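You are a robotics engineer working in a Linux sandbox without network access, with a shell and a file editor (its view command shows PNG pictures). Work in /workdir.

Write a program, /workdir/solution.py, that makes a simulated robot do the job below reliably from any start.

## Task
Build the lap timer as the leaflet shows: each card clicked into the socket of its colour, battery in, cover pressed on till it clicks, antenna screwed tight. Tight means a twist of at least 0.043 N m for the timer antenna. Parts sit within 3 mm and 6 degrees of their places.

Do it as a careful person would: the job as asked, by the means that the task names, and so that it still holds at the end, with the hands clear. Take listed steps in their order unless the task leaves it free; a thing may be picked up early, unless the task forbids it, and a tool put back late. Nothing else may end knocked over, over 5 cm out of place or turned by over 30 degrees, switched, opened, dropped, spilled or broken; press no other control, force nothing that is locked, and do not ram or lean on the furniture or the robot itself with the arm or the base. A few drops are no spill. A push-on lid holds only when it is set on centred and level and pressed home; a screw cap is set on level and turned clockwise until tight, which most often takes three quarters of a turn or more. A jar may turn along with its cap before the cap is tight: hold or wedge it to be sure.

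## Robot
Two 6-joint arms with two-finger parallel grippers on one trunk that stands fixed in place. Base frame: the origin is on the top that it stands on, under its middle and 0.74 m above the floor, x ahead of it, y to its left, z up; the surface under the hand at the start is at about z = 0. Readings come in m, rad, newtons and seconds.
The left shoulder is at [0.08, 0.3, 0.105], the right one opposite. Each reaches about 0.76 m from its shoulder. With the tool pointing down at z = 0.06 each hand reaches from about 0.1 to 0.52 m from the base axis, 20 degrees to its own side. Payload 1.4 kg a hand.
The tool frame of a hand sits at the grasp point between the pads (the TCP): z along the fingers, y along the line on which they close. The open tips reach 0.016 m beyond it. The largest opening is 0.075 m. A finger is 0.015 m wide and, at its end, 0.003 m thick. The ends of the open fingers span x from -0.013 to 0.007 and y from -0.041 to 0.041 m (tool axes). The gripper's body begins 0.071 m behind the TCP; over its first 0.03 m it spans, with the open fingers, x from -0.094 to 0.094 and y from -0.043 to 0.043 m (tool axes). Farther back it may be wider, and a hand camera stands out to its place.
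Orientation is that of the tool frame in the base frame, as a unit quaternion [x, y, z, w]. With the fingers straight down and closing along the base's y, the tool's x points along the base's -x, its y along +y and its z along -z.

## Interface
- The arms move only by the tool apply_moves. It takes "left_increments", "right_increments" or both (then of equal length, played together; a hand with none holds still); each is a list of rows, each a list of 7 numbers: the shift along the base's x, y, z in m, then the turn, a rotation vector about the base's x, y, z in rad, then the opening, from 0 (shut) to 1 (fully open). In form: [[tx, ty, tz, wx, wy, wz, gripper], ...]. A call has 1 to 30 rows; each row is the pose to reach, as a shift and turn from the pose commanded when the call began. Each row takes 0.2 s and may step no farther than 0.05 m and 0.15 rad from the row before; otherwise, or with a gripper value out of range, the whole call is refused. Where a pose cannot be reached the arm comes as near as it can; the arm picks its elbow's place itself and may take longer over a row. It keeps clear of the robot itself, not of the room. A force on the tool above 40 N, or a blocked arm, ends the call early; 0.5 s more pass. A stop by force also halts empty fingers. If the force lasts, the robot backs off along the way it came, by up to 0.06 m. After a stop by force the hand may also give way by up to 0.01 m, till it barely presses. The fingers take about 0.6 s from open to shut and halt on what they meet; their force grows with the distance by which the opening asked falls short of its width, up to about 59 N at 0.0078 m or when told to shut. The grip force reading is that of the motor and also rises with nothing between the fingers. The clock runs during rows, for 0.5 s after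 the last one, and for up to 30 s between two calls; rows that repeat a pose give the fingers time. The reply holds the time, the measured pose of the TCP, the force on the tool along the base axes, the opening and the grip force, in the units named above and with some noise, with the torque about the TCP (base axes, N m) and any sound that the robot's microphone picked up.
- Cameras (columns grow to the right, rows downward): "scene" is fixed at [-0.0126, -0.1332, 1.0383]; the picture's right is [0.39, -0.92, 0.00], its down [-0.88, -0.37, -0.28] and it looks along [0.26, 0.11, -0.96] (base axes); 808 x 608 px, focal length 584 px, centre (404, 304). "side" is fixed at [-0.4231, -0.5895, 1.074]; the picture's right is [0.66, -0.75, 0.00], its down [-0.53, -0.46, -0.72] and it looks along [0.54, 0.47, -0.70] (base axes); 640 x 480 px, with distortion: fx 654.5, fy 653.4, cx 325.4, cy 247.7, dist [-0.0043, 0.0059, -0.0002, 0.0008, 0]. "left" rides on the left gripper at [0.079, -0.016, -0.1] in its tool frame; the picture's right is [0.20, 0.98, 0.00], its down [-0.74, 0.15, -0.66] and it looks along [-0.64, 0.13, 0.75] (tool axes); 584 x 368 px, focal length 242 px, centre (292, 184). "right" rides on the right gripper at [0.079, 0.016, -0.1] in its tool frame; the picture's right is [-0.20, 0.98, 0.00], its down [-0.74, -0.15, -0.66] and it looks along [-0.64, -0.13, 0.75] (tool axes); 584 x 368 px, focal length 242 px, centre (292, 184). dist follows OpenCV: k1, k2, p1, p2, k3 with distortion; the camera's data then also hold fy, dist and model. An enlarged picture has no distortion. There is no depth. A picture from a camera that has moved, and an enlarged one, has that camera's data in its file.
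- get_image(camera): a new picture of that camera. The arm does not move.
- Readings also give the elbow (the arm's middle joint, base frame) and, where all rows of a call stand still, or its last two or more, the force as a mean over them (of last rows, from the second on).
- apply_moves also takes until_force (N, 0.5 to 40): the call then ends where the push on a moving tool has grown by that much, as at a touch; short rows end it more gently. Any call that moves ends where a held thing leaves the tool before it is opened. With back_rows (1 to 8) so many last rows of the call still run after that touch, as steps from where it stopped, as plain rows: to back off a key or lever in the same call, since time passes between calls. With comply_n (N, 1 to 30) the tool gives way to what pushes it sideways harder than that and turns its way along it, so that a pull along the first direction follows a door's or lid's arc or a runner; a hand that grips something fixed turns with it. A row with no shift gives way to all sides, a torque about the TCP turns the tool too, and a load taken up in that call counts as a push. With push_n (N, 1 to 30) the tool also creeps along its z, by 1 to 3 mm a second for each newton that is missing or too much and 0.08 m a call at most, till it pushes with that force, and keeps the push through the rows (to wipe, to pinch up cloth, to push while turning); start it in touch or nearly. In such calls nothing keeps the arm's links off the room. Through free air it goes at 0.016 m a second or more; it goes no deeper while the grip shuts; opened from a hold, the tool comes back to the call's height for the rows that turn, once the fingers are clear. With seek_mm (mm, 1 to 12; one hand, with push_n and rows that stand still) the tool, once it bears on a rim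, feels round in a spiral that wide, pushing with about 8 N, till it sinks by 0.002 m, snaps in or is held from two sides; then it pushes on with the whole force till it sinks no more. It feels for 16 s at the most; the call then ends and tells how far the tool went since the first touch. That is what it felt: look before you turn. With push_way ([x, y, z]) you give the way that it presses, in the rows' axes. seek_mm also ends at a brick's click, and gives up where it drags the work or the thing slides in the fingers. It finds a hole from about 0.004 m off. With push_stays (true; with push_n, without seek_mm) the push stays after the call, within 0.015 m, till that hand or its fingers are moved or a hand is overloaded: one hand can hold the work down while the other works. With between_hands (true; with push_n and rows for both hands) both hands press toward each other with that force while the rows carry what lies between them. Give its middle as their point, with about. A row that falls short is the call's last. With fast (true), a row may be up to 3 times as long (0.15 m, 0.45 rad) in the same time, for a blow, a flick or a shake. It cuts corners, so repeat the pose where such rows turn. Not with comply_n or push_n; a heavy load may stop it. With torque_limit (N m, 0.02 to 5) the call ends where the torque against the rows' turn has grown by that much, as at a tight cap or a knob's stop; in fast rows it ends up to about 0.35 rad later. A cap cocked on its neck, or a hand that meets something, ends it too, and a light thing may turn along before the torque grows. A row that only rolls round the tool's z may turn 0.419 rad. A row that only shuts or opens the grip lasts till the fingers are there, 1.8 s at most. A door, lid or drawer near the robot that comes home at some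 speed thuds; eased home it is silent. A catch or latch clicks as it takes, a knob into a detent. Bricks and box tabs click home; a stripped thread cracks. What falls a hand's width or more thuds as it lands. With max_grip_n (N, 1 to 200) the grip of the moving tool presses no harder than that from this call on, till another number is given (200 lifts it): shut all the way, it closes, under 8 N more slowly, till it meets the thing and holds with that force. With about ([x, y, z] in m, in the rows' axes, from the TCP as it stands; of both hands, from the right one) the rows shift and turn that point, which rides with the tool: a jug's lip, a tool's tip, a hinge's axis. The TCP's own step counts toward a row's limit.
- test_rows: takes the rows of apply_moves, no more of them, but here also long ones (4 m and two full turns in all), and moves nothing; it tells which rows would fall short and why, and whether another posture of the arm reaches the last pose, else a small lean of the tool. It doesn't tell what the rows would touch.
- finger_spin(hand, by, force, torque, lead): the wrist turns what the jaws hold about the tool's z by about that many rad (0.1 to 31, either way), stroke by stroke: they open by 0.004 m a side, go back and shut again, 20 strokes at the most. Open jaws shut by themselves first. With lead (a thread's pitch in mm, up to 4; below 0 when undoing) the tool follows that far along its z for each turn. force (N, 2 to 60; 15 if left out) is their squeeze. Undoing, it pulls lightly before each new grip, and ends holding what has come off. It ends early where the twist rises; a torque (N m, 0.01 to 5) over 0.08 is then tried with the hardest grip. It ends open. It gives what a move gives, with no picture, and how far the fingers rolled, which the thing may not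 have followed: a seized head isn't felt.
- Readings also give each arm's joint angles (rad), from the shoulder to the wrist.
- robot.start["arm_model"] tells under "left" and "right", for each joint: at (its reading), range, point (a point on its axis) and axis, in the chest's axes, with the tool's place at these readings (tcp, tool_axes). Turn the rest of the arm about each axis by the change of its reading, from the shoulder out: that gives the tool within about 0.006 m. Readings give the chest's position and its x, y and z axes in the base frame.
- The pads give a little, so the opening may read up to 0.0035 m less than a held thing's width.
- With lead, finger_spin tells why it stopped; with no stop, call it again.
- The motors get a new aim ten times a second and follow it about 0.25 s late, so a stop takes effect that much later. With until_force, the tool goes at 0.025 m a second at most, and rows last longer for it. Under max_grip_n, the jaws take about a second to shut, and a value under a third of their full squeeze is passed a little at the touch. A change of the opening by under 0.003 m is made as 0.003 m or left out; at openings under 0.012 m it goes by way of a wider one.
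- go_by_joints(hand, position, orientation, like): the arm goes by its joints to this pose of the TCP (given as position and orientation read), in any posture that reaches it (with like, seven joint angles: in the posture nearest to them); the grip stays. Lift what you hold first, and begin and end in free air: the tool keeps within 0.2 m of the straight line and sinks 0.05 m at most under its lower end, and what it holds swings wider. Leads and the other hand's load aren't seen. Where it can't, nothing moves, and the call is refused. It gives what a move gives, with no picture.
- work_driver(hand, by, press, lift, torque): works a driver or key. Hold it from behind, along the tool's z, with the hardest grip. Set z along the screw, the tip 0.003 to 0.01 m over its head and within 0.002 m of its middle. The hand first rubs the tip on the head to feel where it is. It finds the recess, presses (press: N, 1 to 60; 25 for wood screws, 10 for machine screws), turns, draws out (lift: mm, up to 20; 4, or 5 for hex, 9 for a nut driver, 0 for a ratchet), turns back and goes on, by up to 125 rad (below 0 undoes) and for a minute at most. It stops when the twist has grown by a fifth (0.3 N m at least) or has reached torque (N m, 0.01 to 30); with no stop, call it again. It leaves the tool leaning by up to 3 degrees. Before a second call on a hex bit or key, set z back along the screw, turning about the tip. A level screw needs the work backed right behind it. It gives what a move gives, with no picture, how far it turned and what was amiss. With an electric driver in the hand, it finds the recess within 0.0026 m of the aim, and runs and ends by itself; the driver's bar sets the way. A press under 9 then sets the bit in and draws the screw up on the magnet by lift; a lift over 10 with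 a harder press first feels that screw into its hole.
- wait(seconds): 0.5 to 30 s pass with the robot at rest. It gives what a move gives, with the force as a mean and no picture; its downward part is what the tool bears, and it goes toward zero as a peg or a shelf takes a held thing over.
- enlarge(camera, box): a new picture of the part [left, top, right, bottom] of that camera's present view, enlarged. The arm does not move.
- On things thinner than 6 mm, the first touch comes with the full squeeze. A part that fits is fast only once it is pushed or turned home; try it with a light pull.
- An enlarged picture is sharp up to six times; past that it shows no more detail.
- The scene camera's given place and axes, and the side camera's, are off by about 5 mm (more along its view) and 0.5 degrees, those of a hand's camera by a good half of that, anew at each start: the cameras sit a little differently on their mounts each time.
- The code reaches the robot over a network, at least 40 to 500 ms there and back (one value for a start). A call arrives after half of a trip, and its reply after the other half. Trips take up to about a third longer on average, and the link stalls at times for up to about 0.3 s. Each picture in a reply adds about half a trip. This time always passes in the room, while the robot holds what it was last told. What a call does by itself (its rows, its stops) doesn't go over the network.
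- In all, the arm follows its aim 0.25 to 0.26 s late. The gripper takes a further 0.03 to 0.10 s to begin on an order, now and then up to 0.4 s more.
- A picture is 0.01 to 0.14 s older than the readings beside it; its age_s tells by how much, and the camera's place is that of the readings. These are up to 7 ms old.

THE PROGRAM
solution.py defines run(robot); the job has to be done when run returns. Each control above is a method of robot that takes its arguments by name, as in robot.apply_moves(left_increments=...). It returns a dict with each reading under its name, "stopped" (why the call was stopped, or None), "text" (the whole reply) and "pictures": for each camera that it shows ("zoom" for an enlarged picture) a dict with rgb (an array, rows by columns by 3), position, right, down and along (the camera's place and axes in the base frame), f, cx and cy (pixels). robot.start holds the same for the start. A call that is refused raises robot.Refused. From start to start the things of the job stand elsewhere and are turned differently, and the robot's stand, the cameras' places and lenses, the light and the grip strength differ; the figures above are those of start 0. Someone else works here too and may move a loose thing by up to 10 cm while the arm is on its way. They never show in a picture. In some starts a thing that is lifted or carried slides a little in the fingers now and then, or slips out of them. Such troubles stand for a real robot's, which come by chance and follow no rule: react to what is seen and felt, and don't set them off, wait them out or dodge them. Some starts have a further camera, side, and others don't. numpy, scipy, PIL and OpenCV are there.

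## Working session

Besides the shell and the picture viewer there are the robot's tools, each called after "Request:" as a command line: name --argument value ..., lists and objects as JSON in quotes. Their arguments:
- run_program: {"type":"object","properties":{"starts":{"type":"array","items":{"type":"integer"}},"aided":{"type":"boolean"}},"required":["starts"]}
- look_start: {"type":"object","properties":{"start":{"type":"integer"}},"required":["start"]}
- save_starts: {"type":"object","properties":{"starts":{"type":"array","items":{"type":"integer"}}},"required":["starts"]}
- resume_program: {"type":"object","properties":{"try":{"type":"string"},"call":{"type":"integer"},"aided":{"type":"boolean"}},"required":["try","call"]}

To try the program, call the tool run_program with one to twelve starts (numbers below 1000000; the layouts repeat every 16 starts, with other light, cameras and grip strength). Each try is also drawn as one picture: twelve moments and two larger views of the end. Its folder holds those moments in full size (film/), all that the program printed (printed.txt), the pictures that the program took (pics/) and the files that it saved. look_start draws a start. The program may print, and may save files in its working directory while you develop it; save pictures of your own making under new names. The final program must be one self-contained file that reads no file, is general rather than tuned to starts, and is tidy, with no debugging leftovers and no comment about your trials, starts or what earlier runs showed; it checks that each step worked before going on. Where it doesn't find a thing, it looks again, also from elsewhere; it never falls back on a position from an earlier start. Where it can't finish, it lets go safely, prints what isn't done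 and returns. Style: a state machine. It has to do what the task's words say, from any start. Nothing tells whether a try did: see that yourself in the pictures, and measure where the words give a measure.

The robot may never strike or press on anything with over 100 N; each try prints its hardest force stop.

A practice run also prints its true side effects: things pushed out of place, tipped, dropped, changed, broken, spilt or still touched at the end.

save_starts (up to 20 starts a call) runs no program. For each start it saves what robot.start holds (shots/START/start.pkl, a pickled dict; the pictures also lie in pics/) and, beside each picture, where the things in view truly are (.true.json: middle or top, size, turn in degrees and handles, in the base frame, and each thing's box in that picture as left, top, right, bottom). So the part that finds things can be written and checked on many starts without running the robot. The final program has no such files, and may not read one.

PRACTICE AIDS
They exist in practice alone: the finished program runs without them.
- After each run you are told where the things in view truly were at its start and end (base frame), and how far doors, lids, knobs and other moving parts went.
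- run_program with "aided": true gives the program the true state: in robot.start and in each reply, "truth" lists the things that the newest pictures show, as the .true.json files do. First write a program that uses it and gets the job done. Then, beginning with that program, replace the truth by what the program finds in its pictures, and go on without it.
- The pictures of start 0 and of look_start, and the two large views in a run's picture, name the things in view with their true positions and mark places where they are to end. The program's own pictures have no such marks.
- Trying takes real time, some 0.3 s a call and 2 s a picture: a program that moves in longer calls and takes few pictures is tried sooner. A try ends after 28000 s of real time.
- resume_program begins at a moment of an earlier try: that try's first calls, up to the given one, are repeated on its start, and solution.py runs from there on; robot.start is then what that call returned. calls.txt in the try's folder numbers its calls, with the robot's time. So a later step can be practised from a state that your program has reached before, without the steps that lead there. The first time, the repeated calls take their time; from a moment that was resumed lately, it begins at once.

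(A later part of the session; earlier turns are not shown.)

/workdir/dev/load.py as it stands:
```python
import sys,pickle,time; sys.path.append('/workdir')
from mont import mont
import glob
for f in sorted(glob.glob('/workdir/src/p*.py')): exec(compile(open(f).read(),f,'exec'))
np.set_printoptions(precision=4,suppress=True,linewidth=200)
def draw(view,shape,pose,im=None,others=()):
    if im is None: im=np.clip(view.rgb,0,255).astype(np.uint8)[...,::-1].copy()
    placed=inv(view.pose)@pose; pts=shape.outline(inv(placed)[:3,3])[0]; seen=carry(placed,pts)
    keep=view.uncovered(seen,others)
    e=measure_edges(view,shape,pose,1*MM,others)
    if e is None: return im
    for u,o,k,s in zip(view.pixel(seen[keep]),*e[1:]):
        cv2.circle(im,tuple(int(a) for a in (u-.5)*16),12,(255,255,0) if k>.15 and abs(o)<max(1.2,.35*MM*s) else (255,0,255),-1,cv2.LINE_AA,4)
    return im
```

```bash
cd /workdir && cat src/p6*.py
```

```text
# ------------------------------------------------------------------------------------------- plans

DOWN = turn(Y, np.pi)
HOVER = 40  # mm above a grip from which the hand looks and comes down
STANDOFF = 45  # mm between the hands before and after a part changes over
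TAKING_PLAY = 15 * MM  # how much wider than the part the left hand opens for that

# Tool is where the hand closes, on a part of that width; direct tells that the part need not be laid down again.
# With a sweep the hand does not close there, but moves by it and so pushes the part along the bench.
Grip = namedtuple('Grip', 'score arm tool opening in_hand width direct sweep', defaults=[None] * 4)


def stroke(pose, heights):
    return [shift(z=height) @ pose for height in heights]


def overlook(grip):
    """The tool's pose and opening from which the hand looks at the part. Narrow fingers would hide it."""
    return (shift(z=HOVER) @ grip.tool, grip.opening) if grip.sweep is None else (shift(z=2 * HOVER) @ grip.tool, 60 * MM)


def lead_in(part):
    """How high above its seat a part is carried in, mm."""
    return 25 if part.kind == 'antenna' else 48


class Planner:
    """Chooses grips and places that the arms reach without touching anything else."""

    def __init__(self, left, right, timer, things):
        self.left, self.right, self.timer, self.things = left, right, timer, things
        self.rng, self.avoided = np.random.default_rng(0), []

    def avoid(self, grip):
        """Counts against a grip that has not worked."""
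        self.avoided.append(grip)

    def reaches(self, part, in_hand):
        """The seats that the left hand reaches with a part held like this: (room to its own arm, roll, pose)."""
        for seat in part.seats:
            tool = self.timer.pose @ seat @ inv(in_hand)
            qs = self.left.solve(stroke(tool, (-3, lead_in(part))), spare=.04)
            if qs is not None and (part.kind != 'antenna' or tool[:3, X] @ self.timer.pose[:3, X] < .3):
                hand, _, upper_arm = self.left.balls(qs, opening=30 * MM)
                yield gap_between(hand, upper_arm), np.abs(qs[:, 5]).max(), self.timer.pose @ seat

    def seat_for(self, part, in_hand):
        """The seat that the left hand reaches best with a part held like this, or None."""
        options = [(50 * min(room, .04) - roll, seat) for room, roll, seat in self.reaches(part, in_hand) if room > -5 * MM]
        return max(options, key=lambda option: option[0])[1] if options else None

    @staticmethod
    def takings_from(part, in_hand):
        """The ways to take a part from the right hand in which the hands stand at least square to each other, and
        the fingers either cross or keep well apart."""
        giver, found = hand_balls(part.width(in_hand[Y, :3]), -1), []
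        for taking in part.takings:
            tool, taker = in_hand @ taking, hand_balls(part.width(taking[:3, Y]) + TAKING_PLAY, 1)
            if tool[Z, Z] < .1 and (abs(tool[Y, X]) > .9 and tool[X, Z] < -.8 or
                                    gap_between(giver[None], np.c_[carry(tool, taker[:, :3]), taker[:, 3]][None]) > 9 * MM):
                found.append(taking)
        return found

    def taking_for(self, part):
        """The plainest way for the left hand to take a part that leaves it room enough at the seat."""
        return max(self.takings_from(part, self.right.in_hand) or part.takings,
                   key=lambda taking: min(max([-1] + [room for room, *_ in self.reaches(part, inv(taking))]), 18 * MM))

    def is_direct(self, arm, part, in_hand):
        """Whether a part held like this can go on toward its seat without being laid down."""
        if arm is self.right:
            return bool(self.takings_from(part, in_hand))
        if part.kind == 'card':
            square = in_hand[Z, X] > .85 and abs(in_hand[Y, Z]) > .9
        elif part.kind == 'antenna':
            square = -in_hand[Z, Z] > .99
        else:
            square = -in_hand[Z, Z] > .95 and abs(in_hand[Y, Y]) > .9 and abs(in_hand[X, 3]) < 12 * MM
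        return square and self.seat_for(part, in_hand) is not None

    @staticmethod
    def tool_poses(part, pose, plain):
        """Ways to close on a resting part from above: (cost, tool, the part's pose once held, width)."""
        level = levelled(pose, pose[Z, 3])
        leans = apart(level, pose)[1] > 4 * DEG
        up = np.abs(level[Z, :3]).argmax()
        low, high = part.blocks[0].T
        bite = min(part.bite * MM, high[up] - low[up] - 1.5 * MM)
        slides = {'card': (4.5,), 'cover': (0, -30, 30)}.get(part.kind, (0,))
        by_knob, by_nut = part.kind == 'antenna' and up == Z, part.kind == 'antenna' and up != Z
        for base, yaw in itertools.product((pose, level) if leans else (level,), yaws(20 if by_knob else 90)):
            axes = base[:3, :3] @ level[:3, :3].T @ (turn(Z, heading(level, up)) @ yaw @ DOWN)[:3, :3]
            closing = np.abs(axes[:, Y] @ base[:3, :3]).argmax()
            width = (part.high - part.low)[closing]
            if width > FULL_OPENING - 12 * MM:
                continue
            for slide, tilt, rise in itertools.product(slides, (0,) if plain else (0, -12, 12, -24, 24, -34, 34), (0,) if plain else (0, 2, 4)):
                middle = (part.low + part.high) / 2
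                if closing != X and up != X:
                    middle[X] = slide * MM
                if by_nut:
                    middle[Z], width = NUT_Z * MM, NUT_WIDTH * MM
                pad = frame(axes, carry(base, middle)) @ turn(Y, tilt * DEG)
                reach = max(6.7 * np.cos(tilt * DEG) + 6.5 * abs(np.sin(tilt * DEG)), TIPS - 9) * MM
                lift = (part.high - part.low)[up] / 2 - bite + reach + rise * MM
                tool = frame(origin=-lift * axes[:, Z]) @ pad @ shift(-1, 0, -9)
                cost = .04 * abs(tilt) + .6 * rise + .03 * abs(slide) + .7 * (closing == X and not by_knob) + leans * (base is level)
                yield cost, tool, base, width

    def grips(self, part, pose, arms, plain=False, direct_only=False):
        found = []
        for cost, tool, base, width in self.tool_poses(part, pose, plain):
            for arm in arms:
                qs = arm.solve(stroke(tool, (0, 8, 20, HOVER)))
                direct = qs is not None and self.is_direct(arm, part, inv(tool) @ base)
                if qs is None or direct_only and not direct:
                    continue
                for gap, extra in ((7 * MM, 0), (3.5 * MM, 1)):
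                    room = arm.clearance(qs, opening=width + 2 * gap, ignore=[part], alone=True) / MM
                    room = min(room, arm.clearance(qs[-1], opening=width + 2 * gap, ignore=[part], alone=True) / MM / 3)
                    if room > .5:
                        score = min(room, 5) + min(arm.spare(qs), .2) * 5 - cost - extra + 4 * direct * (room > 1.2)
                        found.append(Grip(score, arm, tool, width + 2 * gap, inv(tool) @ base, width, direct))
                    if room > 4:
                        break
        return found

    def sweeps(self, part):
        """Shifts that slide a part freely along the bench to where it can be gripped: (merit there, shift)."""
        points, level = carry(part.pose, surface(part)), levelled(part.pose, 0)
        if points[:, Z].min() > 3 * MM or points[:, Z].max() > 45 * MM:
            return
        for yaw, length in itertools.product(yaws(45), (35, 70, 105)):
            step = (turn(Z, heading(level, np.abs(level[Z, :3]).argmax())) @ yaw)[:3, X] * length * MM
            gaps = np.array([gaps_to_things(as_balls(points + share * step), around(part, self.things)) for share in np.linspace(0, 1, 9)])
            end = frame(origin=step) @ part.pose
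            if np.all(gaps >= np.minimum(gaps[0] - MM, 8 * MM)) and end[X, 3] > 20 * MM and abs(end[Y, 3]) < .48:
                grips = self.grips(part, end, (self.left, self.right), plain=True)
                if grips:
                    yield min(max(grip.score for grip in grips), 6) + 100 * min(gaps[-1].min(), .04), step

    def nudges(self, part):
        """Ways to push a part out of a tight place with the fingertips."""
        points, opening, found = carry(part.pose, surface(part)), 4 * MM, []
        leans = [(X, 0), *itertools.product((X, Y), (-15, 15, -30, 30))]
        for (merit, step), arm, aside, yaw, (axis, tilt) in itertools.product(
                self.sweeps(part), (self.left, self.right), (0, -6, 6), yaws(30), leans):
            ahead = step / np.linalg.norm(step)
            tool = turn(Z, np.arctan2(ahead[Y], ahead[X])) @ shift(y=aside) @ yaw @ DOWN @ turn(axis, tilt * DEG) @ shift(-1, 0, -TIPS)
            tool[:3, 3] += (*points.mean(0)[:2], 4 * MM)
            balls = hand_balls(opening, arm.sign)
            centres = carry(tool, balls[:, :3])
            low = centres[:, Z] - balls[:, 3] < points[:, Z].max()
            tool[:3, 3] -= ahead * ((centres @ ahead + balls[:, 3])[low].max() - (points @ ahead).min() + 5 * MM)
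            qs = arm.solve(stroke(tool, (2 * HOVER, HOVER, 20)) + [frame(origin=share * step) @ tool for share in np.linspace(0, 1, 6)])
            if qs is None:
                continue
            gaps = arm.gaps(qs, opening=opening, ignore=[part], alone=True) / MM
            if gaps.min() > 2 and arm.clearance(qs[0], opening=60 * MM, alone=True) > 5 * MM:
                cost = .01 * abs(tilt) + .04 * abs(aside) + .5 * abs(yaw[X, X] * yaw[X, Y])
                found.append(Grip((merit + min(*gaps[:-3], 12)) / 8 - 2.5 - cost, arm, tool, opening, sweep=step))
        return found

    def best_grip(self, part):
        """The best grip or, for want of a good one, nudge, with a leaning toward one that a hand is already over."""
        def merit(grip):
            distance, angle = apart(grip.arm.tool, overlook(grip)[0])
            tried = sum(other.arm is grip.arm and np.all(np.less(apart(other.tool, grip.tool), (15 * MM, 10 * DEG))) for other in self.avoided)
            return grip.score + (distance < 30 * MM and angle < 20 * DEG) - 3 * tried

        def ranking():
            grips = sorted(self.grips(part, part.pose, (self.left, self.right)), key=merit, reverse=True)
            yield from (grip for grip in grips if merit(grip) > 0)
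            yield from sorted([grip for grip in grips if merit(grip) <= 0] + self.nudges(part), key=merit, reverse=True)

        for grip in ranking():
            way = stroke(grip.tool, (HOVER, 20, 8, 0))
            way += [] if grip.sweep is None else [frame(origin=share * grip.sweep) @ grip.tool for share in (.25, .5, .75, 1)]
            if not grip.arm.meets_body(grip.arm.solve(way, spare=0), grip.opening):
                return grip
            self.avoid(grip)
        raise Trouble(f'no hand can get at the {part.name}')

    def free_place(self, arm):
        """Where the arm can set down what it holds so that it can be taken up directly: the tool's pose."""
        part, rng, options = arm.held, self.rng, []
        resting = frame(levelled(DOWN @ arm.in_hand, 0)[:3, :3])
        topples = part.kind == 'card' and abs(resting[Z, Z]) < .5
        if topples:
            resting = turn(X, 40 * DEG) @ resting
        resting[Z, 3] = -carry(resting, surface(part))[:, Z].min()
        for attempt in range(3000):
            place = frame(origin=(rng.uniform(.1, .42), rng.uniform(-.2, .2), 0))
            pose = place @ turn(Z, rng.uniform(-np.pi, np.pi)) @ resting
            tool = pose @ inv(arm.in_hand)
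            room = min(gaps_to_things(as_balls(carry(pose, surface(part))), around(part, self.things)))
            qs = arm.solve(stroke(tool, (0, 15, HOVER)), spare=.1) if room > (30 if topples else 12) * MM else None
            if qs is None or arm.clearance(qs[1:], alone=True) < 8 * MM:
                continue
            grips = [] if topples else self.grips(part, pose, (self.left, self.right), plain=True, direct_only=True)
            merit = max((grip.score for grip in grips), default=-20 * abs(place[Y, 3]))
            options.append((merit + 50 * min(room, .04) - 2 * apart(tool, arm.tool)[0], tool))
            if len(options) > 150 or len(options) > 40 and max(option[0] for option in options) > 10:
                break
        if not options:
            raise Trouble(f'there is no place to lay the {part.name} down')
        return max(options, key=lambda option: option[0])[1]

    def meeting(self, hold):
        """Postures of the right and the left arm for passing what the right hand holds to a hold on it. The hands
        lean toward each other about alike, and stay low."""
        left, right, rng, options = self.left, self.right, self.rng, []
        passing = inv(right.in_hand @ hold)
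        alike = frame(Rotation.align_vectors([(0, 1, 0)], [passing[:3, Z] - (0, 0, 1)])[0].as_matrix())
        for attempt in range(9000):
            place = shift(*rng.uniform((230, -45, 65), (340, 105, 115 + attempt / 45)))
            taking = place @ twist(np.r_[0, 0, 0, rng.normal(0, .3, 3)]) @ turn(Y, rng.uniform(-np.pi, np.pi)) @ alike
            lefts = left.solve([taking @ shift(z=-STANDOFF), taking], spare=.1)
            rights = right.solve([taking @ passing, taking @ passing @ shift(z=-STANDOFF)], spare=.1)
            if rights is None or lefts is None or min(right.clearance(rights, alone=True), left.clearance(lefts, alone=True)) < 18 * MM:
                continue
            options.append((min(right.spare(rights), left.spare(lefts), .3) - 3 * taking[Z, 3], rights[0], lefts[0]))
            if len(options) == 60:
                break
        if not options:
            raise Trouble('there is no room for the hands to meet')
        return max(options, key=lambda option: option[0])[1:]

    def tucks(self, part, seat):
        """Ways for the left tool, the roomiest first, that dip one corner of the part past the rim, slide it into
        its place and then level the part."""
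        left, (dip, inward, beyond, along, across), options = self.left, part.tuck, []
        place = frame(self.timer.pose[:3, :3], seat[:3, 3])
        steps = (1, inward, -3), (1, inward, dip), (1, beyond, dip + .5), (0, .6 * beyond, dip + 1)
        for side in (1, -1):
            corner = frame(origin=(part.high[X], side * part.high[Y], part.low[Z]))
            way = [place @ shift(-offset, -side * offset, part.engage - depth) @ corner @ turn(Y, lean * along * DEG)
                   @ turn(X, -side * lean * across * DEG) @ inv(corner) @ inv(place) @ seat @ inv(left.in_hand)
                   for lean, offset, depth in steps]
            qs = left.solve(way, spare=.02)
            if qs is not None:
                options.append((left.gaps(qs)[-2:].min(), way))
        return [way for room, way in sorted(options, key=lambda option: -option[0]) if room > 0]

    def lookout(self, part, seat):
        """A posture from which the right camera sees a seat from the battery's end, or None."""
        if part.kind == 'antenna':
            return None
        bearing = heading(self.timer.pose, Z) / DEG
        found = vantages(self.right, seat[:3, 3], (.18, .45), (bearing - 35, bearing + 35), (28, 42), count=60)
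        tucks = self.tucks(part, seat)[:1] if part.tuck else []
        tools = stroke(seat @ inv(self.left.in_hand), (0, 35)) + [tool for way in tucks for tool in way]
        busy = np.hstack(self.left.balls(self.left.solve(tools, spare=0)))
        found = [q for q in found if gap_between(busy, np.hstack(self.right.balls(q))) > 2 * ELBOW_ROOM]
        return min(found, key=lambda q: apart(self.right.forward(q) @ self.right.mount, seat)[0], default=None)
```

```bash
cd /workdir && cat src/p2*.py; grep -n -E "^(SURVEY|CALIB|SCOUT|ALIGN|PRESS|CHECK|FIND)|offsets|fit#.*timer|fit#.*red|down|pushed|eased|check|rig " runs/034_start50/log.txt | head -120
```

```text
# ------------------------------------------------------------------------------------------ vision

BENCH = np.array([170., 140., 105.])  # every camera is balanced so that the wood has this colour
HUES = {  # paint: hue in degrees, tolerance, least saturation
    'wood': (57, 18, .11), 'red': (-3, 22, .2), 'orange': (45, 24, .28), 'yellow': (80, 17, .27), 'gold': (75, 22, .27),
    'green': (145, 30, .15), 'board': (150, 45, .08), 'blue': (-128, 30, .15), 'purple': (-58, 30, .15)}
NEUTRALS = {  # paint: brightness relative to the wood where it begins and is sure, most saturation
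    'black': (.8, .55, .16), 'dark': (.7, .4, 1), 'white': (.6, .95, .135), 'grey': (.4, .6, .105)}

Fit = namedtuple('Fit', 'pose quality support')


def tints(rgb):
    r, g, b = np.moveaxis(rgb + 8, -1, 0)
    return (r - g) / (r + g), (g - b) / (g + b)


def likeness(rgb, paint):
    """How well balanced colours match a paint, from 0 to 1."""
    u, v = tints(rgb)
    saturation = np.hypot(u, v)
    if paint in NEUTRALS:
        begins, sure, most = NEUTRALS[paint]
        return ramp(rgb.mean(-1) / BENCH.mean(), begins, sure) * ramp(saturation, most + .03, most - .03)
    hue, tolerance, least = HUES[paint]
    off = np.abs((np.arctan2(v, u) / DEG - hue + 180) % 360 - 180)
    return ramp(off, tolerance + 8, tolerance - 4) * ramp(saturation, least - .04, least + .06)


def white_balance(picture):
    """Channel gains for one camera. The wood is the commonest likely tint where its picture shows the bench."""
    rows, columns = np.mgrid[:picture['rgb'].shape[0]:3, :picture['rgb'].shape[1]:3]
    camera = camera_pose(picture)
    rays = np.dstack([columns - picture['cx'], rows - picture['cy'], np.full(rows.shape, picture['f'])]) @ camera[:3, :3].T
    spots = camera[:2, 3] + rays[..., :2] * camera[Z, 3] / np.maximum(-rays[..., Z:], 1)
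    rgb = picture['rgb'][::3, ::3][np.all((spots > (.05, -.5)) & (spots < (.47, .5)), -1)].astype(float)
    rgb = rgb[rgb[:, 1] > 60]
    tint = np.transpose(tints(rgb))
    usual, trials = np.array(tints(BENCH)), tint[::len(tint) // 300 + 1]
    alike = np.linalg.norm(trials[:, None] - tint, axis=-1) < .04
    wood = alike[np.argmax(alike.sum(1) * np.exp(-np.sum((trials - usual) ** 2, 1) / .15 ** 2))]
    return BENCH / np.median(rgb[wood], 0)


class Solid:
    """A convex piece of one paint: the hull of its corners, rounded outward by a radius."""

    def __init__(self, corners, paint, radius=0., outlined=True):
        self.corners, self.paint, self.radius = np.array(corners, float) * MM, paint, radius * MM
        self.pitch = 4 if paint == 'dark' else 1.2
        hull = ConvexHull(self.corners)
        _, first, face = np.unique(hull.equations.round(5), axis=0, return_index=True, return_inverse=True)
        face = face.ravel()
        self.planes = hull.equations[first]
        self.edges = [(*self.corners[np.delete(triangle, k)], self.planes[face[i], :3], self.planes[face[j], :3])
                      for i, (triangle, near) in enumerate(zip(hull.simplices, hull.neighbors))
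                      for k, j in enumerate(near) if outlined and j > i and face[i] != face[j]]


def box(x, y, z, paint, radius=0., outlined=True):
    spans = [(min(span) + radius, max(span) - radius) for span in (x, y, z)]
    return Solid(list(itertools.product(*spans)), paint, radius, outlined)


def lathe(profile, paint, radius=0., x=0., sides=16, outlined=True):
    """A round piece about an upright axis, from (radius, height) pairs."""
    angles = np.arange(sides) * 2 * np.pi / sides
    return Solid([(x + r * np.cos(a), r * np.sin(a), z) for r, z in profile for a in angles], paint, radius, outlined)


class Shape:
    """What a thing looks like. The paint of its first solid is the one that is searched for."""

    def __init__(self, solids):
        self.solids = solids
        self.paints = np.array([solid.paint for solid in solids] + [''])
        self.corners = np.vstack([solid.corners for solid in solids])
        rows = []
        for k, solid in enumerate(solids):
            for a, b, left, right in solid.edges:
                length = np.linalg.norm(b - a)
                count = min(int(length / (solid.pitch * MM)), 24)
                rows += [(*(a + (b - a) * (i + 1) / (count + 1)), *((b - a) / length), *left, *right, solid.radius, k)
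                         for i in range(count)]
        rows = np.reshape(rows, (-1, 14))
        self.points, self.along, self.left, self.right = np.split(rows[:, :12], 4, axis=1)
        self.radius, self.owner = rows[:, 12:13], rows[:, 13].astype(int)

    def cast(self, eye, points, grow=0.):
        """For rays from the eye through points: the solid hit first (or -1) and where (1 is at the point)."""
        rays = points - eye
        first, which = np.full(len(points), np.inf), np.full(len(points), -1)
        for k, solid in enumerate(self.solids):
            slope = rays @ solid.planes[:, :3].T
            gap = .75 * solid.radius + grow - solid.planes[:, 3] - solid.planes[:, :3] @ eye
            cut = gap / np.where(np.abs(slope) < 1e-12, 1e-12, slope)
            enter, leave = np.where(slope < 0, cut, -np.inf).max(1), np.where(slope >= 0, cut, np.inf).min(1)
            hit = (enter < leave) & (enter > 0) & (enter < first)
            first[hit], which[hit] = enter[hit], k
        return which, first

    def outline(self, eye):
        """Points at which one paint ends as seen from the eye: place, tangent, normal and the two paints."""
        rays = self.points - eye
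        i = np.nonzero(np.sum(rays * self.left, 1) * np.sum(rays * self.right, 1) < 0)[0]
        out = np.cross(self.along[i], rays[i])
        out *= (np.sign(np.sum(out * (self.left[i] + self.right[i]), 1)) / np.linalg.norm(out, axis=1))[:, None]
        points = self.points[i] + out * self.radius[i]
        inner = self.cast(eye, points - out * (.5 * MM + .25 * self.radius[i]))[0]
        outer = self.cast(eye, points + out * .6 * MM)[0]
        shown = (inner == self.owner[i]) & (self.paints[inner] != self.paints[outer])
        return [a[shown] for a in (points, self.along[i], out, self.paints[inner], self.paints[outer])]


class View:
    """A picture with its camera's pose. Screens (shape, pose, margin) and balls, both in the camera's frame,
    hide parts of it."""

    def __init__(self, picture, gains, pose, screens=(), balls=np.zeros((0, 4))):
        self.rgb = cv2.GaussianBlur((picture['rgb'] * gains).astype(np.float32), (0, 0), .8)
        self.focal = np.array([picture['f'], picture.get('fy') or picture['f']])
        self.centre = np.array([picture['cx'], picture['cy']])
        self.size = np.array(self.rgb.shape[1::-1])
        self.pose, self.screens, self.balls = pose, list(screens), balls

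    def pixel(self, seen):
        """Where points in the camera's frame lie in the picture."""
        return self.centre + self.focal * seen[..., :2] / np.maximum(seen[..., 2:], MM)

    def shows(self, pixels, border=2):
        return np.all((pixels > border) & (pixels < self.size - border), -1)

    def uncovered(self, seen, others=()):
        """Which points, given in the camera's frame, are in the picture with nothing before them."""
        distance = np.linalg.norm(seen, axis=1, keepdims=True)
        along = seen / distance @ self.balls[:, :3].T
        behind = (along > 0) & (along < distance) & (np.sum(self.balls[:, :3] ** 2, 1) - along ** 2 < self.balls[:, 3] ** 2)
        free = self.shows(self.pixel(seen), 4) & (seen[:, Z] > 20 * MM) & ~behind.any(1)
        for screen, place, margin in self.screens + [(shape, inv(self.pose) @ pose, .5 * MM) for shape, pose in others]:
            free &= screen.cast(inv(place)[:3, 3], carry(inv(place), seen), margin)[1] > 1
        return free

    def colours(self, pixels):
        pixels = np.clip(pixels - .5, -10, 10000).astype(np.float32)
        return cv2.remap(self.rgb, pixels[..., 0], pixels[..., 1], cv2.INTER_LINEAR, borderMode=cv2.BORDER_REPLICATE)


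def camera_pose(picture):
    axes = np.array([picture['right'], picture['down'], picture['along']]).T
    return frame(Rotation.from_matrix(axes).as_matrix(), picture['position'])


def measure_edges(view, shape, pose, reach, others):
    """Looks across the expected outline for the real one. Gives, for each point, how it moves with the
    pose (pixels per twist), how far off it is (pixels), how clear it is, and the pixels per metre."""
    placed = inv(view.pose) @ pose
    points, along, out, inner, outer = shape.outline(inv(placed)[:3, 3])
    seen = carry(placed, points)
    keep = view.uncovered(seen, others)
    if keep.sum() < 6:
        return None
    points, along, out, inner, outer, seen = (a[keep] for a in (points, along, out, inner, outer, seen))
    pixels = view.pixel(seen)
    tangent = view.pixel(carry(placed, points + .1 * MM * along)) - pixels
    tangent /= np.linalg.norm(tangent, axis=1, keepdims=True) + 1e-12
    normal = tangent @ [[0, 1], [-1, 0]]
    normal *= np.sign(np.sum(normal * (view.pixel(carry(placed, points + .1 * MM * out)) - pixels), 1))[:, None]

    scale = view.focal[0] / np.median(seen[:, Z])
    far = int(np.clip(reach * scale, 3, 60))
    steps = np.arange(-far - 3, far + 4)
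    lines = pixels[:, None] + normal[:, None] * steps[:, None]
    rgb = np.mean([view.colours(lines + k * tangent[:, None]) for k in (-1.5, 0, 1.5)], 0)
    contrast = np.linalg.norm(rgb[:, 3:-1] - rgb[:, 1:-3], axis=-1)
    before, after = (rgb[:, :-6] + rgb[:, 1:-5]) / 2, (rgb[:, 6:] + rgb[:, 5:-1]) / 2
    here = contrast[:, 1:-1]
    clear = np.minimum(here / (12 + .12 * before.mean(-1)), 1) * view.shows(lines[:, 3:-3])
    clear *= (here >= contrast[:, :-2]) & (here > contrast[:, 2:])
    for paint in set(inner):
        k = inner == paint
        if paint == 'dark':
            clear[k] *= ramp(before[k].sum(-1) / (after[k].sum(-1) + 1), .9, .7)
        else:
            clear[k] *= likeness(before[k], paint) * (1 - .85 * likeness(after[k], paint))
    for paint in set(outer) - {''}:
        k = outer == paint
        clear[k] *= .4 + .6 * likeness(after[k], paint)
    i, j = np.arange(len(points)), np.argmax(clear * np.exp(-.5 * (steps[3:-3] / far) ** 2) * (1 + here / 200), 1)
    a, b, c = (contrast[i, j + k] for k in range(3))
    off = steps[3:-3][j] + np.clip(.5 * (a - c) / np.minimum(a - 2 * b + c, -1e-6), -.5, .5)

    pull = np.c_[normal, -np.sum(normal * seen[:, :2], 1) / seen[:, Z]] * view.focal[0] / seen[:, 2:] @ placed[:3, :3]
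    return np.c_[pull, np.cross(points, pull)], off, clear[i, j], np.full(len(off), scale)


def converge(views, shape, guess, pose, freedom, reach, others):
    """Moves a shape from a pose until its outline matches the views, looking less far in each round."""
    for far in np.r_[np.geomspace(reach, .8, 7), .8]:
        found = [measure_edges(view, shape, pose, far * MM, others) for view in views]
        if not any(found):
            return Fit(guess, 0., 0)
        slope, off, clear, scale = (np.concatenate(a) for a in zip(*filter(None, found)))
        drift, step = untwist(inv(guess) @ pose), np.zeros(6)
        for width in np.geomspace(max(.7 * far, .2), .2, 6):
            noise = np.maximum(.7, width * MM * scale)
            weight = clear / (1 + ((off - slope @ step) / noise) ** 2) ** 2 / (2 * noise) ** 2
            step = np.linalg.solve(slope.T @ (slope * weight[:, None]) + np.diag(freedom ** -2),
                                   slope.T @ (weight * off) - drift / freedom ** 2)
        pose = pose @ twist(step)
    good = (clear > .15) & (np.abs(off - slope @ step) < np.maximum(1.2, .35 * MM * scale))
    return Fit(pose, good.mean(), int(good.sum()))


def fit(views, shape, guess, doubt, reach=6, others=(), enough=.85):
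    """The pose in which a shape matches the views. The doubt about the guess is along and about its own
    axes (mm, degrees), and others may hide the shape. A poor match is tried again from around the guess."""
    freedom = np.array(doubt) * np.repeat([MM, DEG], 3)
    best = converge(views, shape, guess, guess, freedom, reach, others)
    for factor, axis in itertools.product((1, -1, 2, -2), np.nonzero(np.array(doubt) >= 3)[0]):
        if best.quality > enough:
            break
        trial = converge(views, shape, guess, guess @ twist(factor * freedom * np.eye(6)[axis]), freedom, reach, others)
        if trial.quality > best.quality + .06 and trial.support > best.support:
            best = trial
    return best


def grid(half, cell):
    xs, ys = np.meshgrid(*(np.arange(-round(h / cell), round(h / cell) + 1) * cell for h in half))
    return np.stack([xs, ys, 0 * xs], -1)


def match_tile(view, shape, centre, half, attitudes, cell):
    """Slides the shape over a level patch. Gives for each place its best score, attitude and position."""
    eye = view.pose[:3, 3] - centre

    def shadow(points):
        return (eye + (points - eye) * eye[Z] / np.maximum(eye[Z] - points[:, Z:], 20 * MM))[:, :2]

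    rim = max(round(6 * MM / cell), 3)
    extent = np.max([np.abs(shadow(carry(attitude, shape.corners))).max(0) for attitude in attitudes], 0)
    columns, rows = (np.minimum(extent, .4) / cell).astype(int) + rim + 2
    area = grid(half + cell * np.array([columns, rows]), cell) + centre
    seen = carry(inv(view.pose), area)
    rgb, shown = view.colours(view.pixel(seen)), view.shows(view.pixel(seen)) & (seen[..., Z] > 20 * MM)
    paints = list(dict.fromkeys(shape.paints[:-1]))
    maps = [(likeness(rgb, paint) * shown).astype(np.float32) for paint in paints + ['wood']]
    if maps[0].sum() < 10:
        return None

    def share(evidence, mask):
        return cv2.matchTemplate(evidence, (mask / max(mask.sum(), 1)).astype(np.float32), cv2.TM_CCORR)

    scores = []
    for attitude in attitudes:
        stencil = np.zeros((2 * rows + 1, 2 * columns + 1), np.uint8)
        for solid in sorted(shape.solids, key=lambda solid: attitude[Z, :3] @ solid.corners.mean(0)):
            hull = cv2.convexHull((16 * (shadow(carry(attitude, solid.corners)) / cell + (columns, rows))).astype(np.int32))
            cv2.fillConvexPoly(stencil, hull, 1 + paints.index(solid.paint), shift=4)
        outside = cv2.dilate(stencil, np.ones((2 * rim + 1,) * 2)).astype(bool) & ~cv2.dilate(stencil, None).astype(bool)
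        score = share(maps[0], stencil == 1) * (1 - share(maps[0], outside)) * (.2 + .8 * share(maps[-1], outside))
        others = [k for k in range(1, len(paints)) if np.any(stencil == k + 1)]
        if others:
            score *= .3 + .7 * np.mean([share(maps[k], stencil == k + 1) for k in others], 0)
        scores.append(score)
    return np.max(scores, 0).ravel(), np.argmax(scores, 0).ravel(), area[rows:-rows, columns:-columns].reshape(-1, 3)


def search(view, shape, region, height, attitudes, cell, keep=1, spacing=15 * MM):
    """The best (score, pose) pairs for a shape whose origin lies at a height within a region (low, high)."""
    low, high = np.array(region, float)
    depth = max(np.abs(carry(attitude, shape.corners)[:, Z]).max() for attitude in attitudes)
    counts = np.ceil((high - low) / max(3 * cell * (view.pose[Z, 3] - height) / depth, .1)).astype(int)
    half = (high - low) / counts / 2
    centres = [np.r_[low + half * (2 * np.array(k) + 1), height] for k in np.ndindex(*counts)]
    tiles = list(filter(None, (match_tile(view, shape, centre, half, attitudes, cell) for centre in centres)))
    if not tiles:
        return []
    scores, chosen, places = (np.concatenate(a) for a in zip(*tiles))
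    found = []
    while len(found) < keep and scores.max() > .04:
        best = scores.argmax()
        found.append((scores[best], frame(origin=places[best]) @ attitudes[chosen[best]]))
        scores[np.linalg.norm(places - places[best], axis=1) < spacing] = 0
    return found


2:SURVEY  call=0 t=0 real=1
3:      fit#0 [4] timer q 0.24 n 223 moved [ 0.3  0.9  4.3 -0.2 -0.  -0.2] at [199.1 250.3   6.3] 1.9s
4:      fit#1 [4] timer q 0.79 n 740 moved [-0.  -1.   4.9  0.3  0.2 -0.2] at [199.  250.    6.9] 0.8s
5:      fit#2 [5] timer q 0.25 n 237 moved [ 0.3  2.3  4.2 -0.2 -0.1 -0.2] at [199.2 250.4   6.2] 0.3s
6:      fit#3 [5] timer q 0.79 n 745 moved [-0.2 -2.4  4.4  0.3  0.2 -0.2] at [199.1 250.2   6.4] 0.6s
12:      fit#9 [14] red card q 1.00 n 156 moved [ 0.5 -0.6 -6.1 -1.   0.9 -5.5] at [133.8  -5.   -0.6] 0.3s
21:  rig 0.39 things [('stand', [0, 0, 0, 0]), ('fence', None), ('thrust rig', [226, -279, 100, 0]), ('timer', [199, 250, 2, -90]), ('holder', [316, 244, 0, 90]), ('red card', [133, -5, 6, 40]), ('yellow card', [243, 150, 10, 88]), ('green card', [275, 463, 5, 136]), ('blue card', [255, 213, 9, -23]), ('white card', [380, 355, 6, -65]), ('battery', [297, 34, 11, 1]), ('cover', [100, -122, 18, 167]), ('antenna', [318, 342, 41, -6]), ('leaflet', [434, 170, 0, -1]), ('leaflet', [434, -410, 0, -1])]
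22:CALIBRATE  call=24 t=6 real=119
24:      fit#19 [25] timer q 0.71 n 416 moved [ 0.7  0.3  0.1 -0.2  0.7 -0.7] at [194.3 244.3   2.1] 0.9s
25:      fit#20 [26] timer q 0.75 n 666 moved [ 0.1 -1.2 -1.6  0.3 -1.  -0.1] at [197.8 244.9   0.4] 1.1s
26:      fit#21 [27] timer q 0.76 n 516 moved [-0.6 -1.1  0.6  0.4 -0.5  0.1] at [202.9 248.1   2.6] 0.8s
27:      fit#22 [28] timer q 0.73 n 538 moved [-1.5 -0.1  0.   0.1 -0.1  0.2] at [201.4 251.5   2. ] 0.6s
28:      fit#23 [29] timer q 0.74 n 544 moved [ 1.1 -0.6  0.2 -0.6 -0.2 -0. ] at [198.4 248.9   2.2] 0.6s
29:      fit#24 [30] timer q 0.81 n 713 moved [ 0.8 -0.2 -0.6  0.4 -0.4 -0.2] at [198.8 249.2   1.4] 0.3s
30:      fit#25 [31] timer q 0.73 n 488 moved [-0.1 -0.6 -0.5  0.  -0.1  0.3] at [198.4 250.1   1.5] 0.3s
32:      fit#27 [34] timer q 0.76 n 686 moved [-4.2  0.3 -4.   1.2 -0.9  1. ] at [199.3 239.2  -2. ] 0.6s
33:      fit#28 [35] timer q 0.70 n 506 moved [ 3.9 -4.9  3.1 -0.   0.1 -0.2] at [201.6 251.1   5.1] 0.2s
34:      fit#29 [36] timer q 0.68 n 579 moved [-0.5  1.4 -1.9 -0.1 -0.1 -0.6] at [202.9 250.5   0.1] 1.3s
35:      fit#30 [37] timer q 0.79 n 693 moved [ 2.2 -1.3  1.  -0.1  0.2 -1.4] at [197.8 250.3   3. ] 0.7s
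36:      fit#31 [38] timer q 0.60 n 484 moved [ 3.2  0.1  0.1 -0.2  0.8  0.5] at [199.1 251.8   2.1] 0.4s
37:      fit#32 [39] timer q 0.67 n 530 moved [ 0.1 -0.   0.2  0.  -0.  -0. ] at [201.5 249.9   2.2] 0.6s
38:      fit#33 [40] timer q 0.70 n 626 moved [ 0.4 -1.5 -0.7  0.2 -0.1 -0.2] at [202.5 249.6   1.3] 1.0s
39:  offsets [(array([-0.2,  0.2, -0.4,  2. , -0. , -1.4]), array([10.6,  9.1, -8.1,  0.4, -0.6, -0.1])), (array([-1. ,  0.9,  0.6, -2.1, -2. ,  1. ]), array([-6.5,  6. ,  1.4, -0.2, -0.5, -0.2]))] timer [199.  250.    2.   -0.   -0.  -90.2]
44:      fit#34 [42] red card q 1.00 n 156 moved [-0.   0.5  0.5  0.1  1.  -5.1] at [129.5  -8.1   6. ] 0.0s
48:      fit#35 [43] red card q 0.97 n 119 moved [ 0.3 -0.4  0.5  0.1  1.1 -0.1] at [133.6  -6.2  43.6] 0.2s
54:FIND red card call=73 t=122 real=237
55:      fit#36 [45] red card q 0.99 n 133 moved [-0.4  1.7 -3.8  0.1 -0.2  7.3] at [409.7 222.4   1.7] 0.1s
59:      fit#37 [46] red card q 0.86 n 134 moved [ 0.8  0.8 -0.3  0.   0.2 -7.4] at [411.1 220.9   5.2] 0.0s
67:FIND red card call=95 t=155 real=274
68:      fit#38 [48] red card q 0.98 n 132 moved [-0.4  2.2 -3.6 -0.1 -0.3 -7.2] at [409.1 221.9   1.9] 0.0s
71:      fit#39 [49] red card q 0.89 n 139 moved [ 0.6  0.8 -0.2  0.   0.5 -6.9] at [410.5 220.6   5.3] 0.1s
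75:      fit#40 [50] red card q 0.89 n 97 moved [ 0.2  0.5  0.8  0.3 -0.3 -0.1] at [406.9 220.8  42.8] 0.1s
77:      fit#41 [51] red card q 0.88 n 97 moved [ 0.1 -0.4  0.2 -0.1 -0.   0. ] at [352.2 -34.5  45.4] 0.1s
82:      fit#42 [52] red card q 1.00 n 156 moved [  0.9 -13.3  -2.3   0.   -0.4   2.2] at [325.4 -39.6   3.2] 1.4s
84:      fit#43 [53] red card q 0.00 n 0 moved [0. 0. 0. 0. 0. 0.] at [325.4 -39.6   5.5] 1.4s
85:FIND red card call=121 t=201 real=336
86:      fit#44 [55] red card q 1.00 n 156 moved [ 0.   1.5 -7.  -0.  -1.   1.7] at [278.4 -47.6  -1.5] 0.1s
89:      fit#45 [56] red card q 1.00 n 156 moved [ 0.6 -0.6 -1.9  0.1 -0.5  2.3] at [273.  -49.6   3.6] 0.0s
93:      fit#46 [57] red card q 0.98 n 123 moved [-0.4 -0.3  1.3 -0.2  0.2 -0.3] at [276.6 -48.6  45.9] 0.1s
95:      fit#47 [58] red card q 1.00 n 125 moved [ 0.   0.  -0.1 -0.3 -0.1 -0.1] at [286.1  55.8  61.2] 0.1s
96:      fit#48 [59] red card q 0.93 n 75 moved [ 1.1  3.4  1.7  0.  -0.5  0.1] at [288.9  55.2  64. ] 0.1s
97:      fit#49 [60] red card q 0.93 n 82 moved [ 1.5  1.  -0.9 -0.1 -0.2  0.1] at [290.8  55.3  63.4] 0.0s
100:      fit#50 [61] red card q 0.95 n 42 moved [-0.4  0.1  0.1 -0.1 -0.2 -0.2] at [282.1  69.1  71.9] 0.0s
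101:ALIGN red card call=148 t=242 real=393
102:      fit#51 [62] red card q 0.71 n 32 moved [-0.3 -0.1  0.   0.  -0.   0.1] at [201.  314.6  84.7] 0.4s
103:      fit#52 [63] timer q 0.69 n 225 moved [-0.5 -0.7 -0.3 -0.1  0.1 -0.1] at [198.3 250.5   1.7] 0.2s
104:      fit#53 [64] timer q 0.73 n 291 moved [ 1.1 -1.2 -0.2  0.1  0.2 -0.1] at [197.8 249.    1.8] 0.2s
105:      fit#54 [63, 64] red card q 0.85 n 119 moved [-0.  -0.1  0.  -0.  -0.   0.1] at [197.5 315.6  49.6] 0.1s
106:PRESS red card call=161 t=263 real=426
107:   down [-7.1 -1.1 -0.7 -0.7  0.6 -0.1] [-0.9, -1.1, 9.7]
108:   pushed 20 [-4.8  0.5 -0.  -1.   0.7  0.5] [-1.2, -1.2, 19.1]
109:   pushed 26 [-1.5 -1.1  0.1 -1.4  1.  -0.1] [-2.5, -2.2, 25.9]
110:   pushed 30 [-0.8 -1.  -0.3 -1.5  1.1 -0. ] [-3.0, -3.0, 30.3]
111:   eased [-6.3  0.2 -0.  -0.9  1.   0.7] [-0.9, -0.8, 2.0]
114:ALIGN red card call=168 t=277 real=446
115:      fit#55 [65] red card q 0.71 n 32 moved [-0.   0.1 -0.   0.  -0.  -0. ] at [200.6 316.6  71.8] 0.4s
116:      fit#56 [66] timer q 0.69 n 228 moved [-0.5  0.5  0.2  0.  -0.   0.3] at [199.5 250.5   2.2] 0.2s
117:      fit#57 [67] timer q 0.71 n 275 moved [ 0.1  0.1  0.1  0.   0.  -0. ] at [199.1 249.9   2.1] 0.3s
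118:      fit#58 [66, 67] red card q 0.88 n 120 moved [-0.1 -0.1  0.  -0.  -0.   0. ] at [198.2 316.   51.3] 0.1s
119:PRESS red card call=177 t=285 real=459
120:   down [-6.8  0.   0.2 -0.3  0.2  0.2] [0.1, -1.1, 8.8]
121:   pushed 20 [-4.   1.3 -0.1 -0.5  0.2  0.9] [-1.6, -1.6, 20.4]
122:   pushed 26 [-0.8 -0.6 -0.1 -0.6  0.3  0.4] [-1.2, -2.0, 24.7]
123:   pushed 30 [-0.2 -0.4 -0.  -0.7  0.5  0.4] [-1.8, -2.4, 31.1]
124:   eased [-5.5  1.   0.  -0.5  0.5  0.9] [-0.4, 0.0, 1.2]
127:ALIGN red card call=184 t=299 real=481
128:      fit#59 [68] red card q 0.71 n 32 moved [ 0.  0. -0.  0.  0.  0.] at [201.3 315.9  70.6] 1.9s
129:      fit#60 [69] timer q 0.70 n 232 moved [ 0.1  0.  -0.2  0.  -0.  -0. ] at [199.  249.9   1.8] 0.2s
130:      fit#61 [70] timer q 0.69 n 264 moved [ 0.   0.2  0.   0.   0.  -0. ] at [199.2 250.    2. ] 0.2s
131:      fit#62 [69, 70] red card q 0.88 n 120 moved [ 0.  -0.   0.   0.1  0.1  0.1] at [199.6 316.9  51.2] 0.1s
132:PRESS red card call=193 t=307 real=497
133:   down [-7.1  0.4 -0.3 -0.1  0.2  0.2] [-0.1, -0.2, 8.9]
134:   pushed 20 [-4.3  1.7  0.1 -0.4  0.4  1. ] [-1.6, -1.0, 21.0]
135:   pushed 26 [-0.5 -0.7  0.2 -0.7  0.9  0.5] [-0.5, -1.5, 26.5]
136:   pushed 30 [ 0.1 -0.4  0.4 -0.8  1.   0.5] [-2.2, -1.8, 31.6]
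137:   eased [-5.4  1.1  0.1 -0.8  1.   1.1] [-0.7, -0.5, 1.7]
140:CHECK red card call=201 t=323 real=519
141:      fit#63 [71] timer q 0.62 n 216 moved [ 0.2 -0.3  0.4  0.  -0.   0. ] at [198.7 249.8   2.4] 0.2s
142:      fit#64 [72] timer q 0.68 n 250 moved [-0.1  0.2  0.   0.   0.  -0. ] at [199.2 250.1   2. ] 0.3s
143:      fit#65 [71, 72] red card q 0.21 n 56 moved [-0.5 -6.8 -1.  -3.9  2.9 -0.8] at [192.4 317.8  36.6] 1.9s
144:   check 0.21212121212121213 [-0.5 -6.8 -1.  -3.9  2.9 -0.8]
145:FIND red card call=203 t=323 real=523
146:      fit#66 [74] red card q 0.25 n 34 moved [ 3.9 -0.  -3.  -2.5 -0.2 -6.1] at [203.  326.3   2.5] 0.9s
147:      fit#67 [74] red card q 0.04 n 7 moved [ 0.4  1.6 -1.1  0.2  0.  -1.6] at [196.4 341.5   4.4] 0.7s
148:      fit#68 [74] red card q 0.27 n 36 moved [-1.  -0.3  0.5 13.9  7.   2.2] at [198.  329.5  13.2] 0.6s
149:      fit#69 [74] red card q 0.24 n 33 moved [ -0.3  -0.6  -0.2   5.   -1.5 -13.4] at [197.7 330.1  13.8] 0.9s
150:      fit#70 [74] red card q 0.27 n 35 moved [-2.7  0.3 -1.4 -4.9 -7.1  1.4] at [198.3 329.9  12.6] 1.0s
151:      fit#71 [74] red card q 0.28 n 38 moved [ 0.3 -1.1 -0.9  1.3  1.7 -5.1] at [199.2 330.5  12.8] 1.9s
152:      fit#72 [75] red card q 0.24 n 33 moved [ 2.6  8.3  3.8  0.  -0.7  7.9] at [198.3 320.4  17.3] 1.3s
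153:      fit#73 [75] red card q 0.10 n 12 moved [ 1.  -1.  -5.7  0.2  2.9 -1.7] at [177.  324.3  12.5] 1.2s
154:      fit#74 [75] red card q 0.21 n 24 moved [ 3.  -1.2  1.8 11.3  0.9 -0.6] at [185.7 317.4  12.3] 1.0s
155:      fit#75 [75] red card q 0.17 n 28 moved [  1.3  -3.6  -1.6  -2.9 -11.7   0.4] at [188.4 316.4  12.2] 1.7s
156:      fit#76 [75] red card q 0.23 n 30 moved [1.8 0.5 2.6 2.5 4.8 5.9] at [193.1 320.7  14.4] 0.8s
157:      fit#77 [75] red card q 0.21 n 32 moved [-1.7  6.6  4.3  1.1  1.4 -1.6] at [197.  321.3  17.2] 0.9s
158:      fit#78 [76] red card q 0.24 n 32 moved [ 0.9  0.1 -0.4 -3.  -0.7 -5.9] at [200.3 322.1  13.1] 1.1s
159:      fit#79 [76] red card q 0.10 n 13 moved [ 1.7 -0.7  2.2  0.8 -6.7 -2.9] at [209.  321.4  12.8] 1.0s
160:      fit#80 [76] red card q 0.10 n 13 moved [ 2.3 -0.4 -0.8  0.6 -6.7 -3. ] at [208.8 321.4  13.1] 0.6s
161:      fit#81 [76] red card q 0.30 n 41 moved [ 0.8  1.3 -4.6  1.9  4.4  0.3] at [197.5 326.3  12.7] 0.8s
162:      fit#82 [76] red card q 0.22 n 30 moved [  0.9  -2.1   1.1  -4.1   1.7 -10.5] at [197.9 321.7  13.4] 1.1s
163:      fit#83 [76] red card q 0.21 n 33 moved [ 0.6 -1.3  1.   1.7  0.2 -1.1] at [197.9 322.6  13.5] 0.7s
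164:      fit#84 [76] red card q 0.55 n 41 moved [-0.2  0.1  0.1  0.3  3.2 -0.4] at [195.6 323.2  21.1] 2.1s
165:      fit#85 [78] red card q 0.24 n 33 moved [ 2.2  0.2 -2.2 -2.7 -0.4 -6.1] at [202.7 325.9   3.3] 1.1s
166:      fit#86 [78] red card q 0.21 n 32 moved [ 0.9  5.1 -1.7 -4.4 -1.1  6.3] at [198.9 340.9   3.8] 1.1s
167:      fit#87 [78] red card q 0.26 n 41 moved [ 3.6 -0.2  1.7 -2.1  2.6 13. ] at [202.6 326.3  13.3] 1.7s
168:      fit#88 [78] red card q 0.24 n 33 moved [ 0.1  0.1 -0.5 -3.1  1.8  3. ] at [198.8 332.5  13.6] 0.9s
169:      fit#89 [78] red card q 0.20 n 25 moved [-3.5  1.2 -0.4 -8.9 -4.   5.7] at [212.7 334.   12.3] 1.2s
170:      fit#90 [78] red card q 0.28 n 39 moved [ 0.1 -1.  -0.9  1.   2.  -5.1] at [199.1 330.4  12.9] 2.0s
171:      fit#91 [78] red card q 0.37 n 50 moved [-4.   0.9  1.2 -2.6 -3.6  8.9] at [192.7 314.8  39.9] 2.1s
172:      fit#92 [79] red card q 0.24 n 33 moved [ 0.9  0.4 -0.6 -2.8 -0.4 -6.1] at [200.6 322.3  12.9] 1.9s
173:      fit#93 [79] red card q 0.23 n 33 moved [ 0.2 -0.7 -0.6  8.9  7.2  1.7] at [198.2 328.6  12.8] 1.3s
174:      fit#94 [79] red card q 0.12 n 15 moved [ 1.5 -0.3 -0.3  1.  -7.5 -2.4] at [209.  320.9  13.2] 1.0s
175:      fit#95 [79] red card q 0.12 n 17 moved [ 0.2 -1.1  2.4  0.9 -0.6  0.7] at [208.4 318.9  13.3] 1.0s
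176:      fit#96 [79] red card q 0.16 n 22 moved [ 1.6 -0.6 -0.3 -1.2 -0.6 -4.2] at [200.  321.4  12.9] 1.2s
177:      fit#97 [79] red card q 0.23 n 36 moved [ 0.8  0.4  0.3 -0.5  1.4 -2.2] at [200.6 322.2  13.4] 1.3s
178:      fit#98 [80] red card q 0.06 n 7 moved [ 2.4 -1.1  1.9  0.4  0.3 -0.9] at [221.6 332.3  15.4] 1.4s
179:      fit#99 [80] red card q 0.06 n 7 moved [-2.  -0.9 -0.4  1.3  0.5  0.3] at [209.2 342.1  12.6] 0.8s
180:      fit#100 [80] red card q 0.04 n 4 moved [ 1.5  0.4  1.4  1.2 -0.4 -0.8] at [222.9 335.2  13.9] 1.5s
181:      fit#101 [80] red card q 0.02 n 2 moved [ 0.4 -1.  -0.3 -0.2 -0.5  0.2] at [221.7 339.7  13.9] 1.5s
182:      fit#102 [80] red card q 0.19 n 18 moved [ 4.8 -1.8  0.8 -5.8 -0.5  2.2] at [221.5 336.5  15.4] 1.2s
183:      fit#103 [80] red card q 0.17 n 26 moved [ -2.4 -10.1  -0.5  -2.   -2.3  -2.1] at [211.9 332.   11.2] 2.2s
```

```bash
cd /workdir && python3 dev/show.py 034_start50 54 52 53 65 63 64 && sed -n 100,145p runs/034_start50/log.txt | cut -c1-220
```

```text
      fit#50 [61] red card q 0.95 n 42 moved [-0.4  0.1  0.1 -0.1 -0.2 -0.2] at [282.1  69.1  71.9] 0.0s
ALIGN red card call=148 t=242 real=393
      fit#51 [62] red card q 0.71 n 32 moved [-0.3 -0.1  0.   0.  -0.   0.1] at [201.  314.6  84.7] 0.4s
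      fit#52 [63] timer q 0.69 n 225 moved [-0.5 -0.7 -0.3 -0.1  0.1 -0.1] at [198.3 250.5   1.7] 0.2s
      fit#53 [64] timer q 0.73 n 291 moved [ 1.1 -1.2 -0.2  0.1  0.2 -0.1] at [197.8 249.    1.8] 0.2s
      fit#54 [63, 64] red card q 0.85 n 119 moved [-0.  -0.1  0.  -0.  -0.   0.1] at [197.5 315.6  49.6] 0.1s
PRESS red card call=161 t=263 real=426
   down [-7.1 -1.1 -0.7 -0.7  0.6 -0.1] [-0.9, -1.1, 9.7]
   pushed 20 [-4.8  0.5 -0.  -1.   0.7  0.5] [-1.2, -1.2, 19.1]
   pushed 26 [-1.5 -1.1  0.1 -1.4  1.  -0.1] [-2.5, -2.2, 25.9]
   pushed 30 [-0.8 -1.  -0.3 -1.5  1.1 -0. ] [-3.0, -3.0, 30.3]
   eased [-6.3  0.2 -0.  -0.9  1.   0.7] [-0.9, -0.8, 2.0]
  !! Trouble('the red card did not go home')
RECOVER red card call=167 t=276 real=444
ALIGN red card call=168 t=277 real=446
      fit#55 [65] red card q 0.71 n 32 moved [-0.   0.1 -0.   0.  -0.  -0. ] at [200.6 316.6  71.8] 0.4s
      fit#56 [66] timer q 0.69 n 228 moved [-0.5  0.5  0.2  0.  -0.   0.3] at [199.5 250.5   2.2] 0.2s
      fit#57 [67] timer q 0.71 n 275 moved [ 0.1  0.1  0.1  0.   0.  -0. ] at [199.1 249.9   2.1] 0.3s
      fit#58 [66, 67] red card q 0.88 n 120 moved [-0.1 -0.1  0.  -0.  -0.   0. ] at [198.2 316.   51.3] 0.1s
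PRESS red card call=177 t=285 real=459
   down [-6.8  0.   0.2 -0.3  0.2  0.2] [0.1, -1.1, 8.8]
   pushed 20 [-4.   1.3 -0.1 -0.5  0.2  0.9] [-1.6, -1.6, 20.4]
   pushed 26 [-0.8 -0.6 -0.1 -0.6  0.3  0.4] [-1.2, -2.0, 24.7]
   pushed 30 [-0.2 -0.4 -0.  -0.7  0.5  0.4] [-1.8, -2.4, 31.1]
   eased [-5.5  1.   0.  -0.5  0.5  0.9] [-0.4, 0.0, 1.2]
  !! Trouble('the red card did not go home')
RECOVER red card call=183 t=298 real=480
ALIGN red card call=184 t=299 real=481
      fit#59 [68] red card q 0.71 n 32 moved [ 0.  0. -0.  0.  0.  0.] at [201.3 315.9  70.6] 1.9s
      fit#60 [69] timer q 0.70 n 232 moved [ 0.1  0.  -0.2  0.  -0.  -0. ] at [199.  249.9   1.8] 0.2s
      fit#61 [70] timer q 0.69 n 264 moved [ 0.   0.2  0.   0.   0.  -0. ] at [199.2 250.    2. ] 0.2s
      fit#62 [69, 70] red card q 0.88 n 120 moved [ 0.  -0.   0.   0.1  0.1  0.1] at [199.6 316.9  51.2] 0.1s
PRESS red card call=193 t=307 real=497
   down [-7.1  0.4 -0.3 -0.1  0.2  0.2] [-0.1, -0.2, 8.9]
   pushed 20 [-4.3  1.7  0.1 -0.4  0.4  1. ] [-1.6, -1.0, 21.0]
   pushed 26 [-0.5 -0.7  0.2 -0.7  0.9  0.5] [-0.5, -1.5, 26.5]
   pushed 30 [ 0.1 -0.4  0.4 -0.8  1.   0.5] [-2.2, -1.8, 31.6]
   eased [-5.4  1.1  0.1 -0.8  1.   1.1] [-0.7, -0.5, 1.7]
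    grip left 0.019 -> 0.019 0.1
   opened [-5.7  1.1 -0.3 -0.6  1.3  1.1] [-0.2, 0.3, 2.0]
CHECK red card call=201 t=323 real=519
      fit#63 [71] timer q 0.62 n 216 moved [ 0.2 -0.3  0.4  0.  -0.   0. ] at [198.7 249.8   2.4] 0.2s
      fit#64 [72] timer q 0.68 n 250 moved [-0.1  0.2  0.   0.   0.  -0. ] at [199.2 250.1   2. ] 0.3s
      fit#65 [71, 72] red card q 0.21 n 56 moved [-0.5 -6.8 -1.  -3.9  2.9 -0.8] at [192.4 317.8  36.6] 1.9s
   check 0.21212121212121213 [-0.5 -6.8 -1.  -3.9  2.9 -0.8]
FIND red card call=203 t=323 real=523
```

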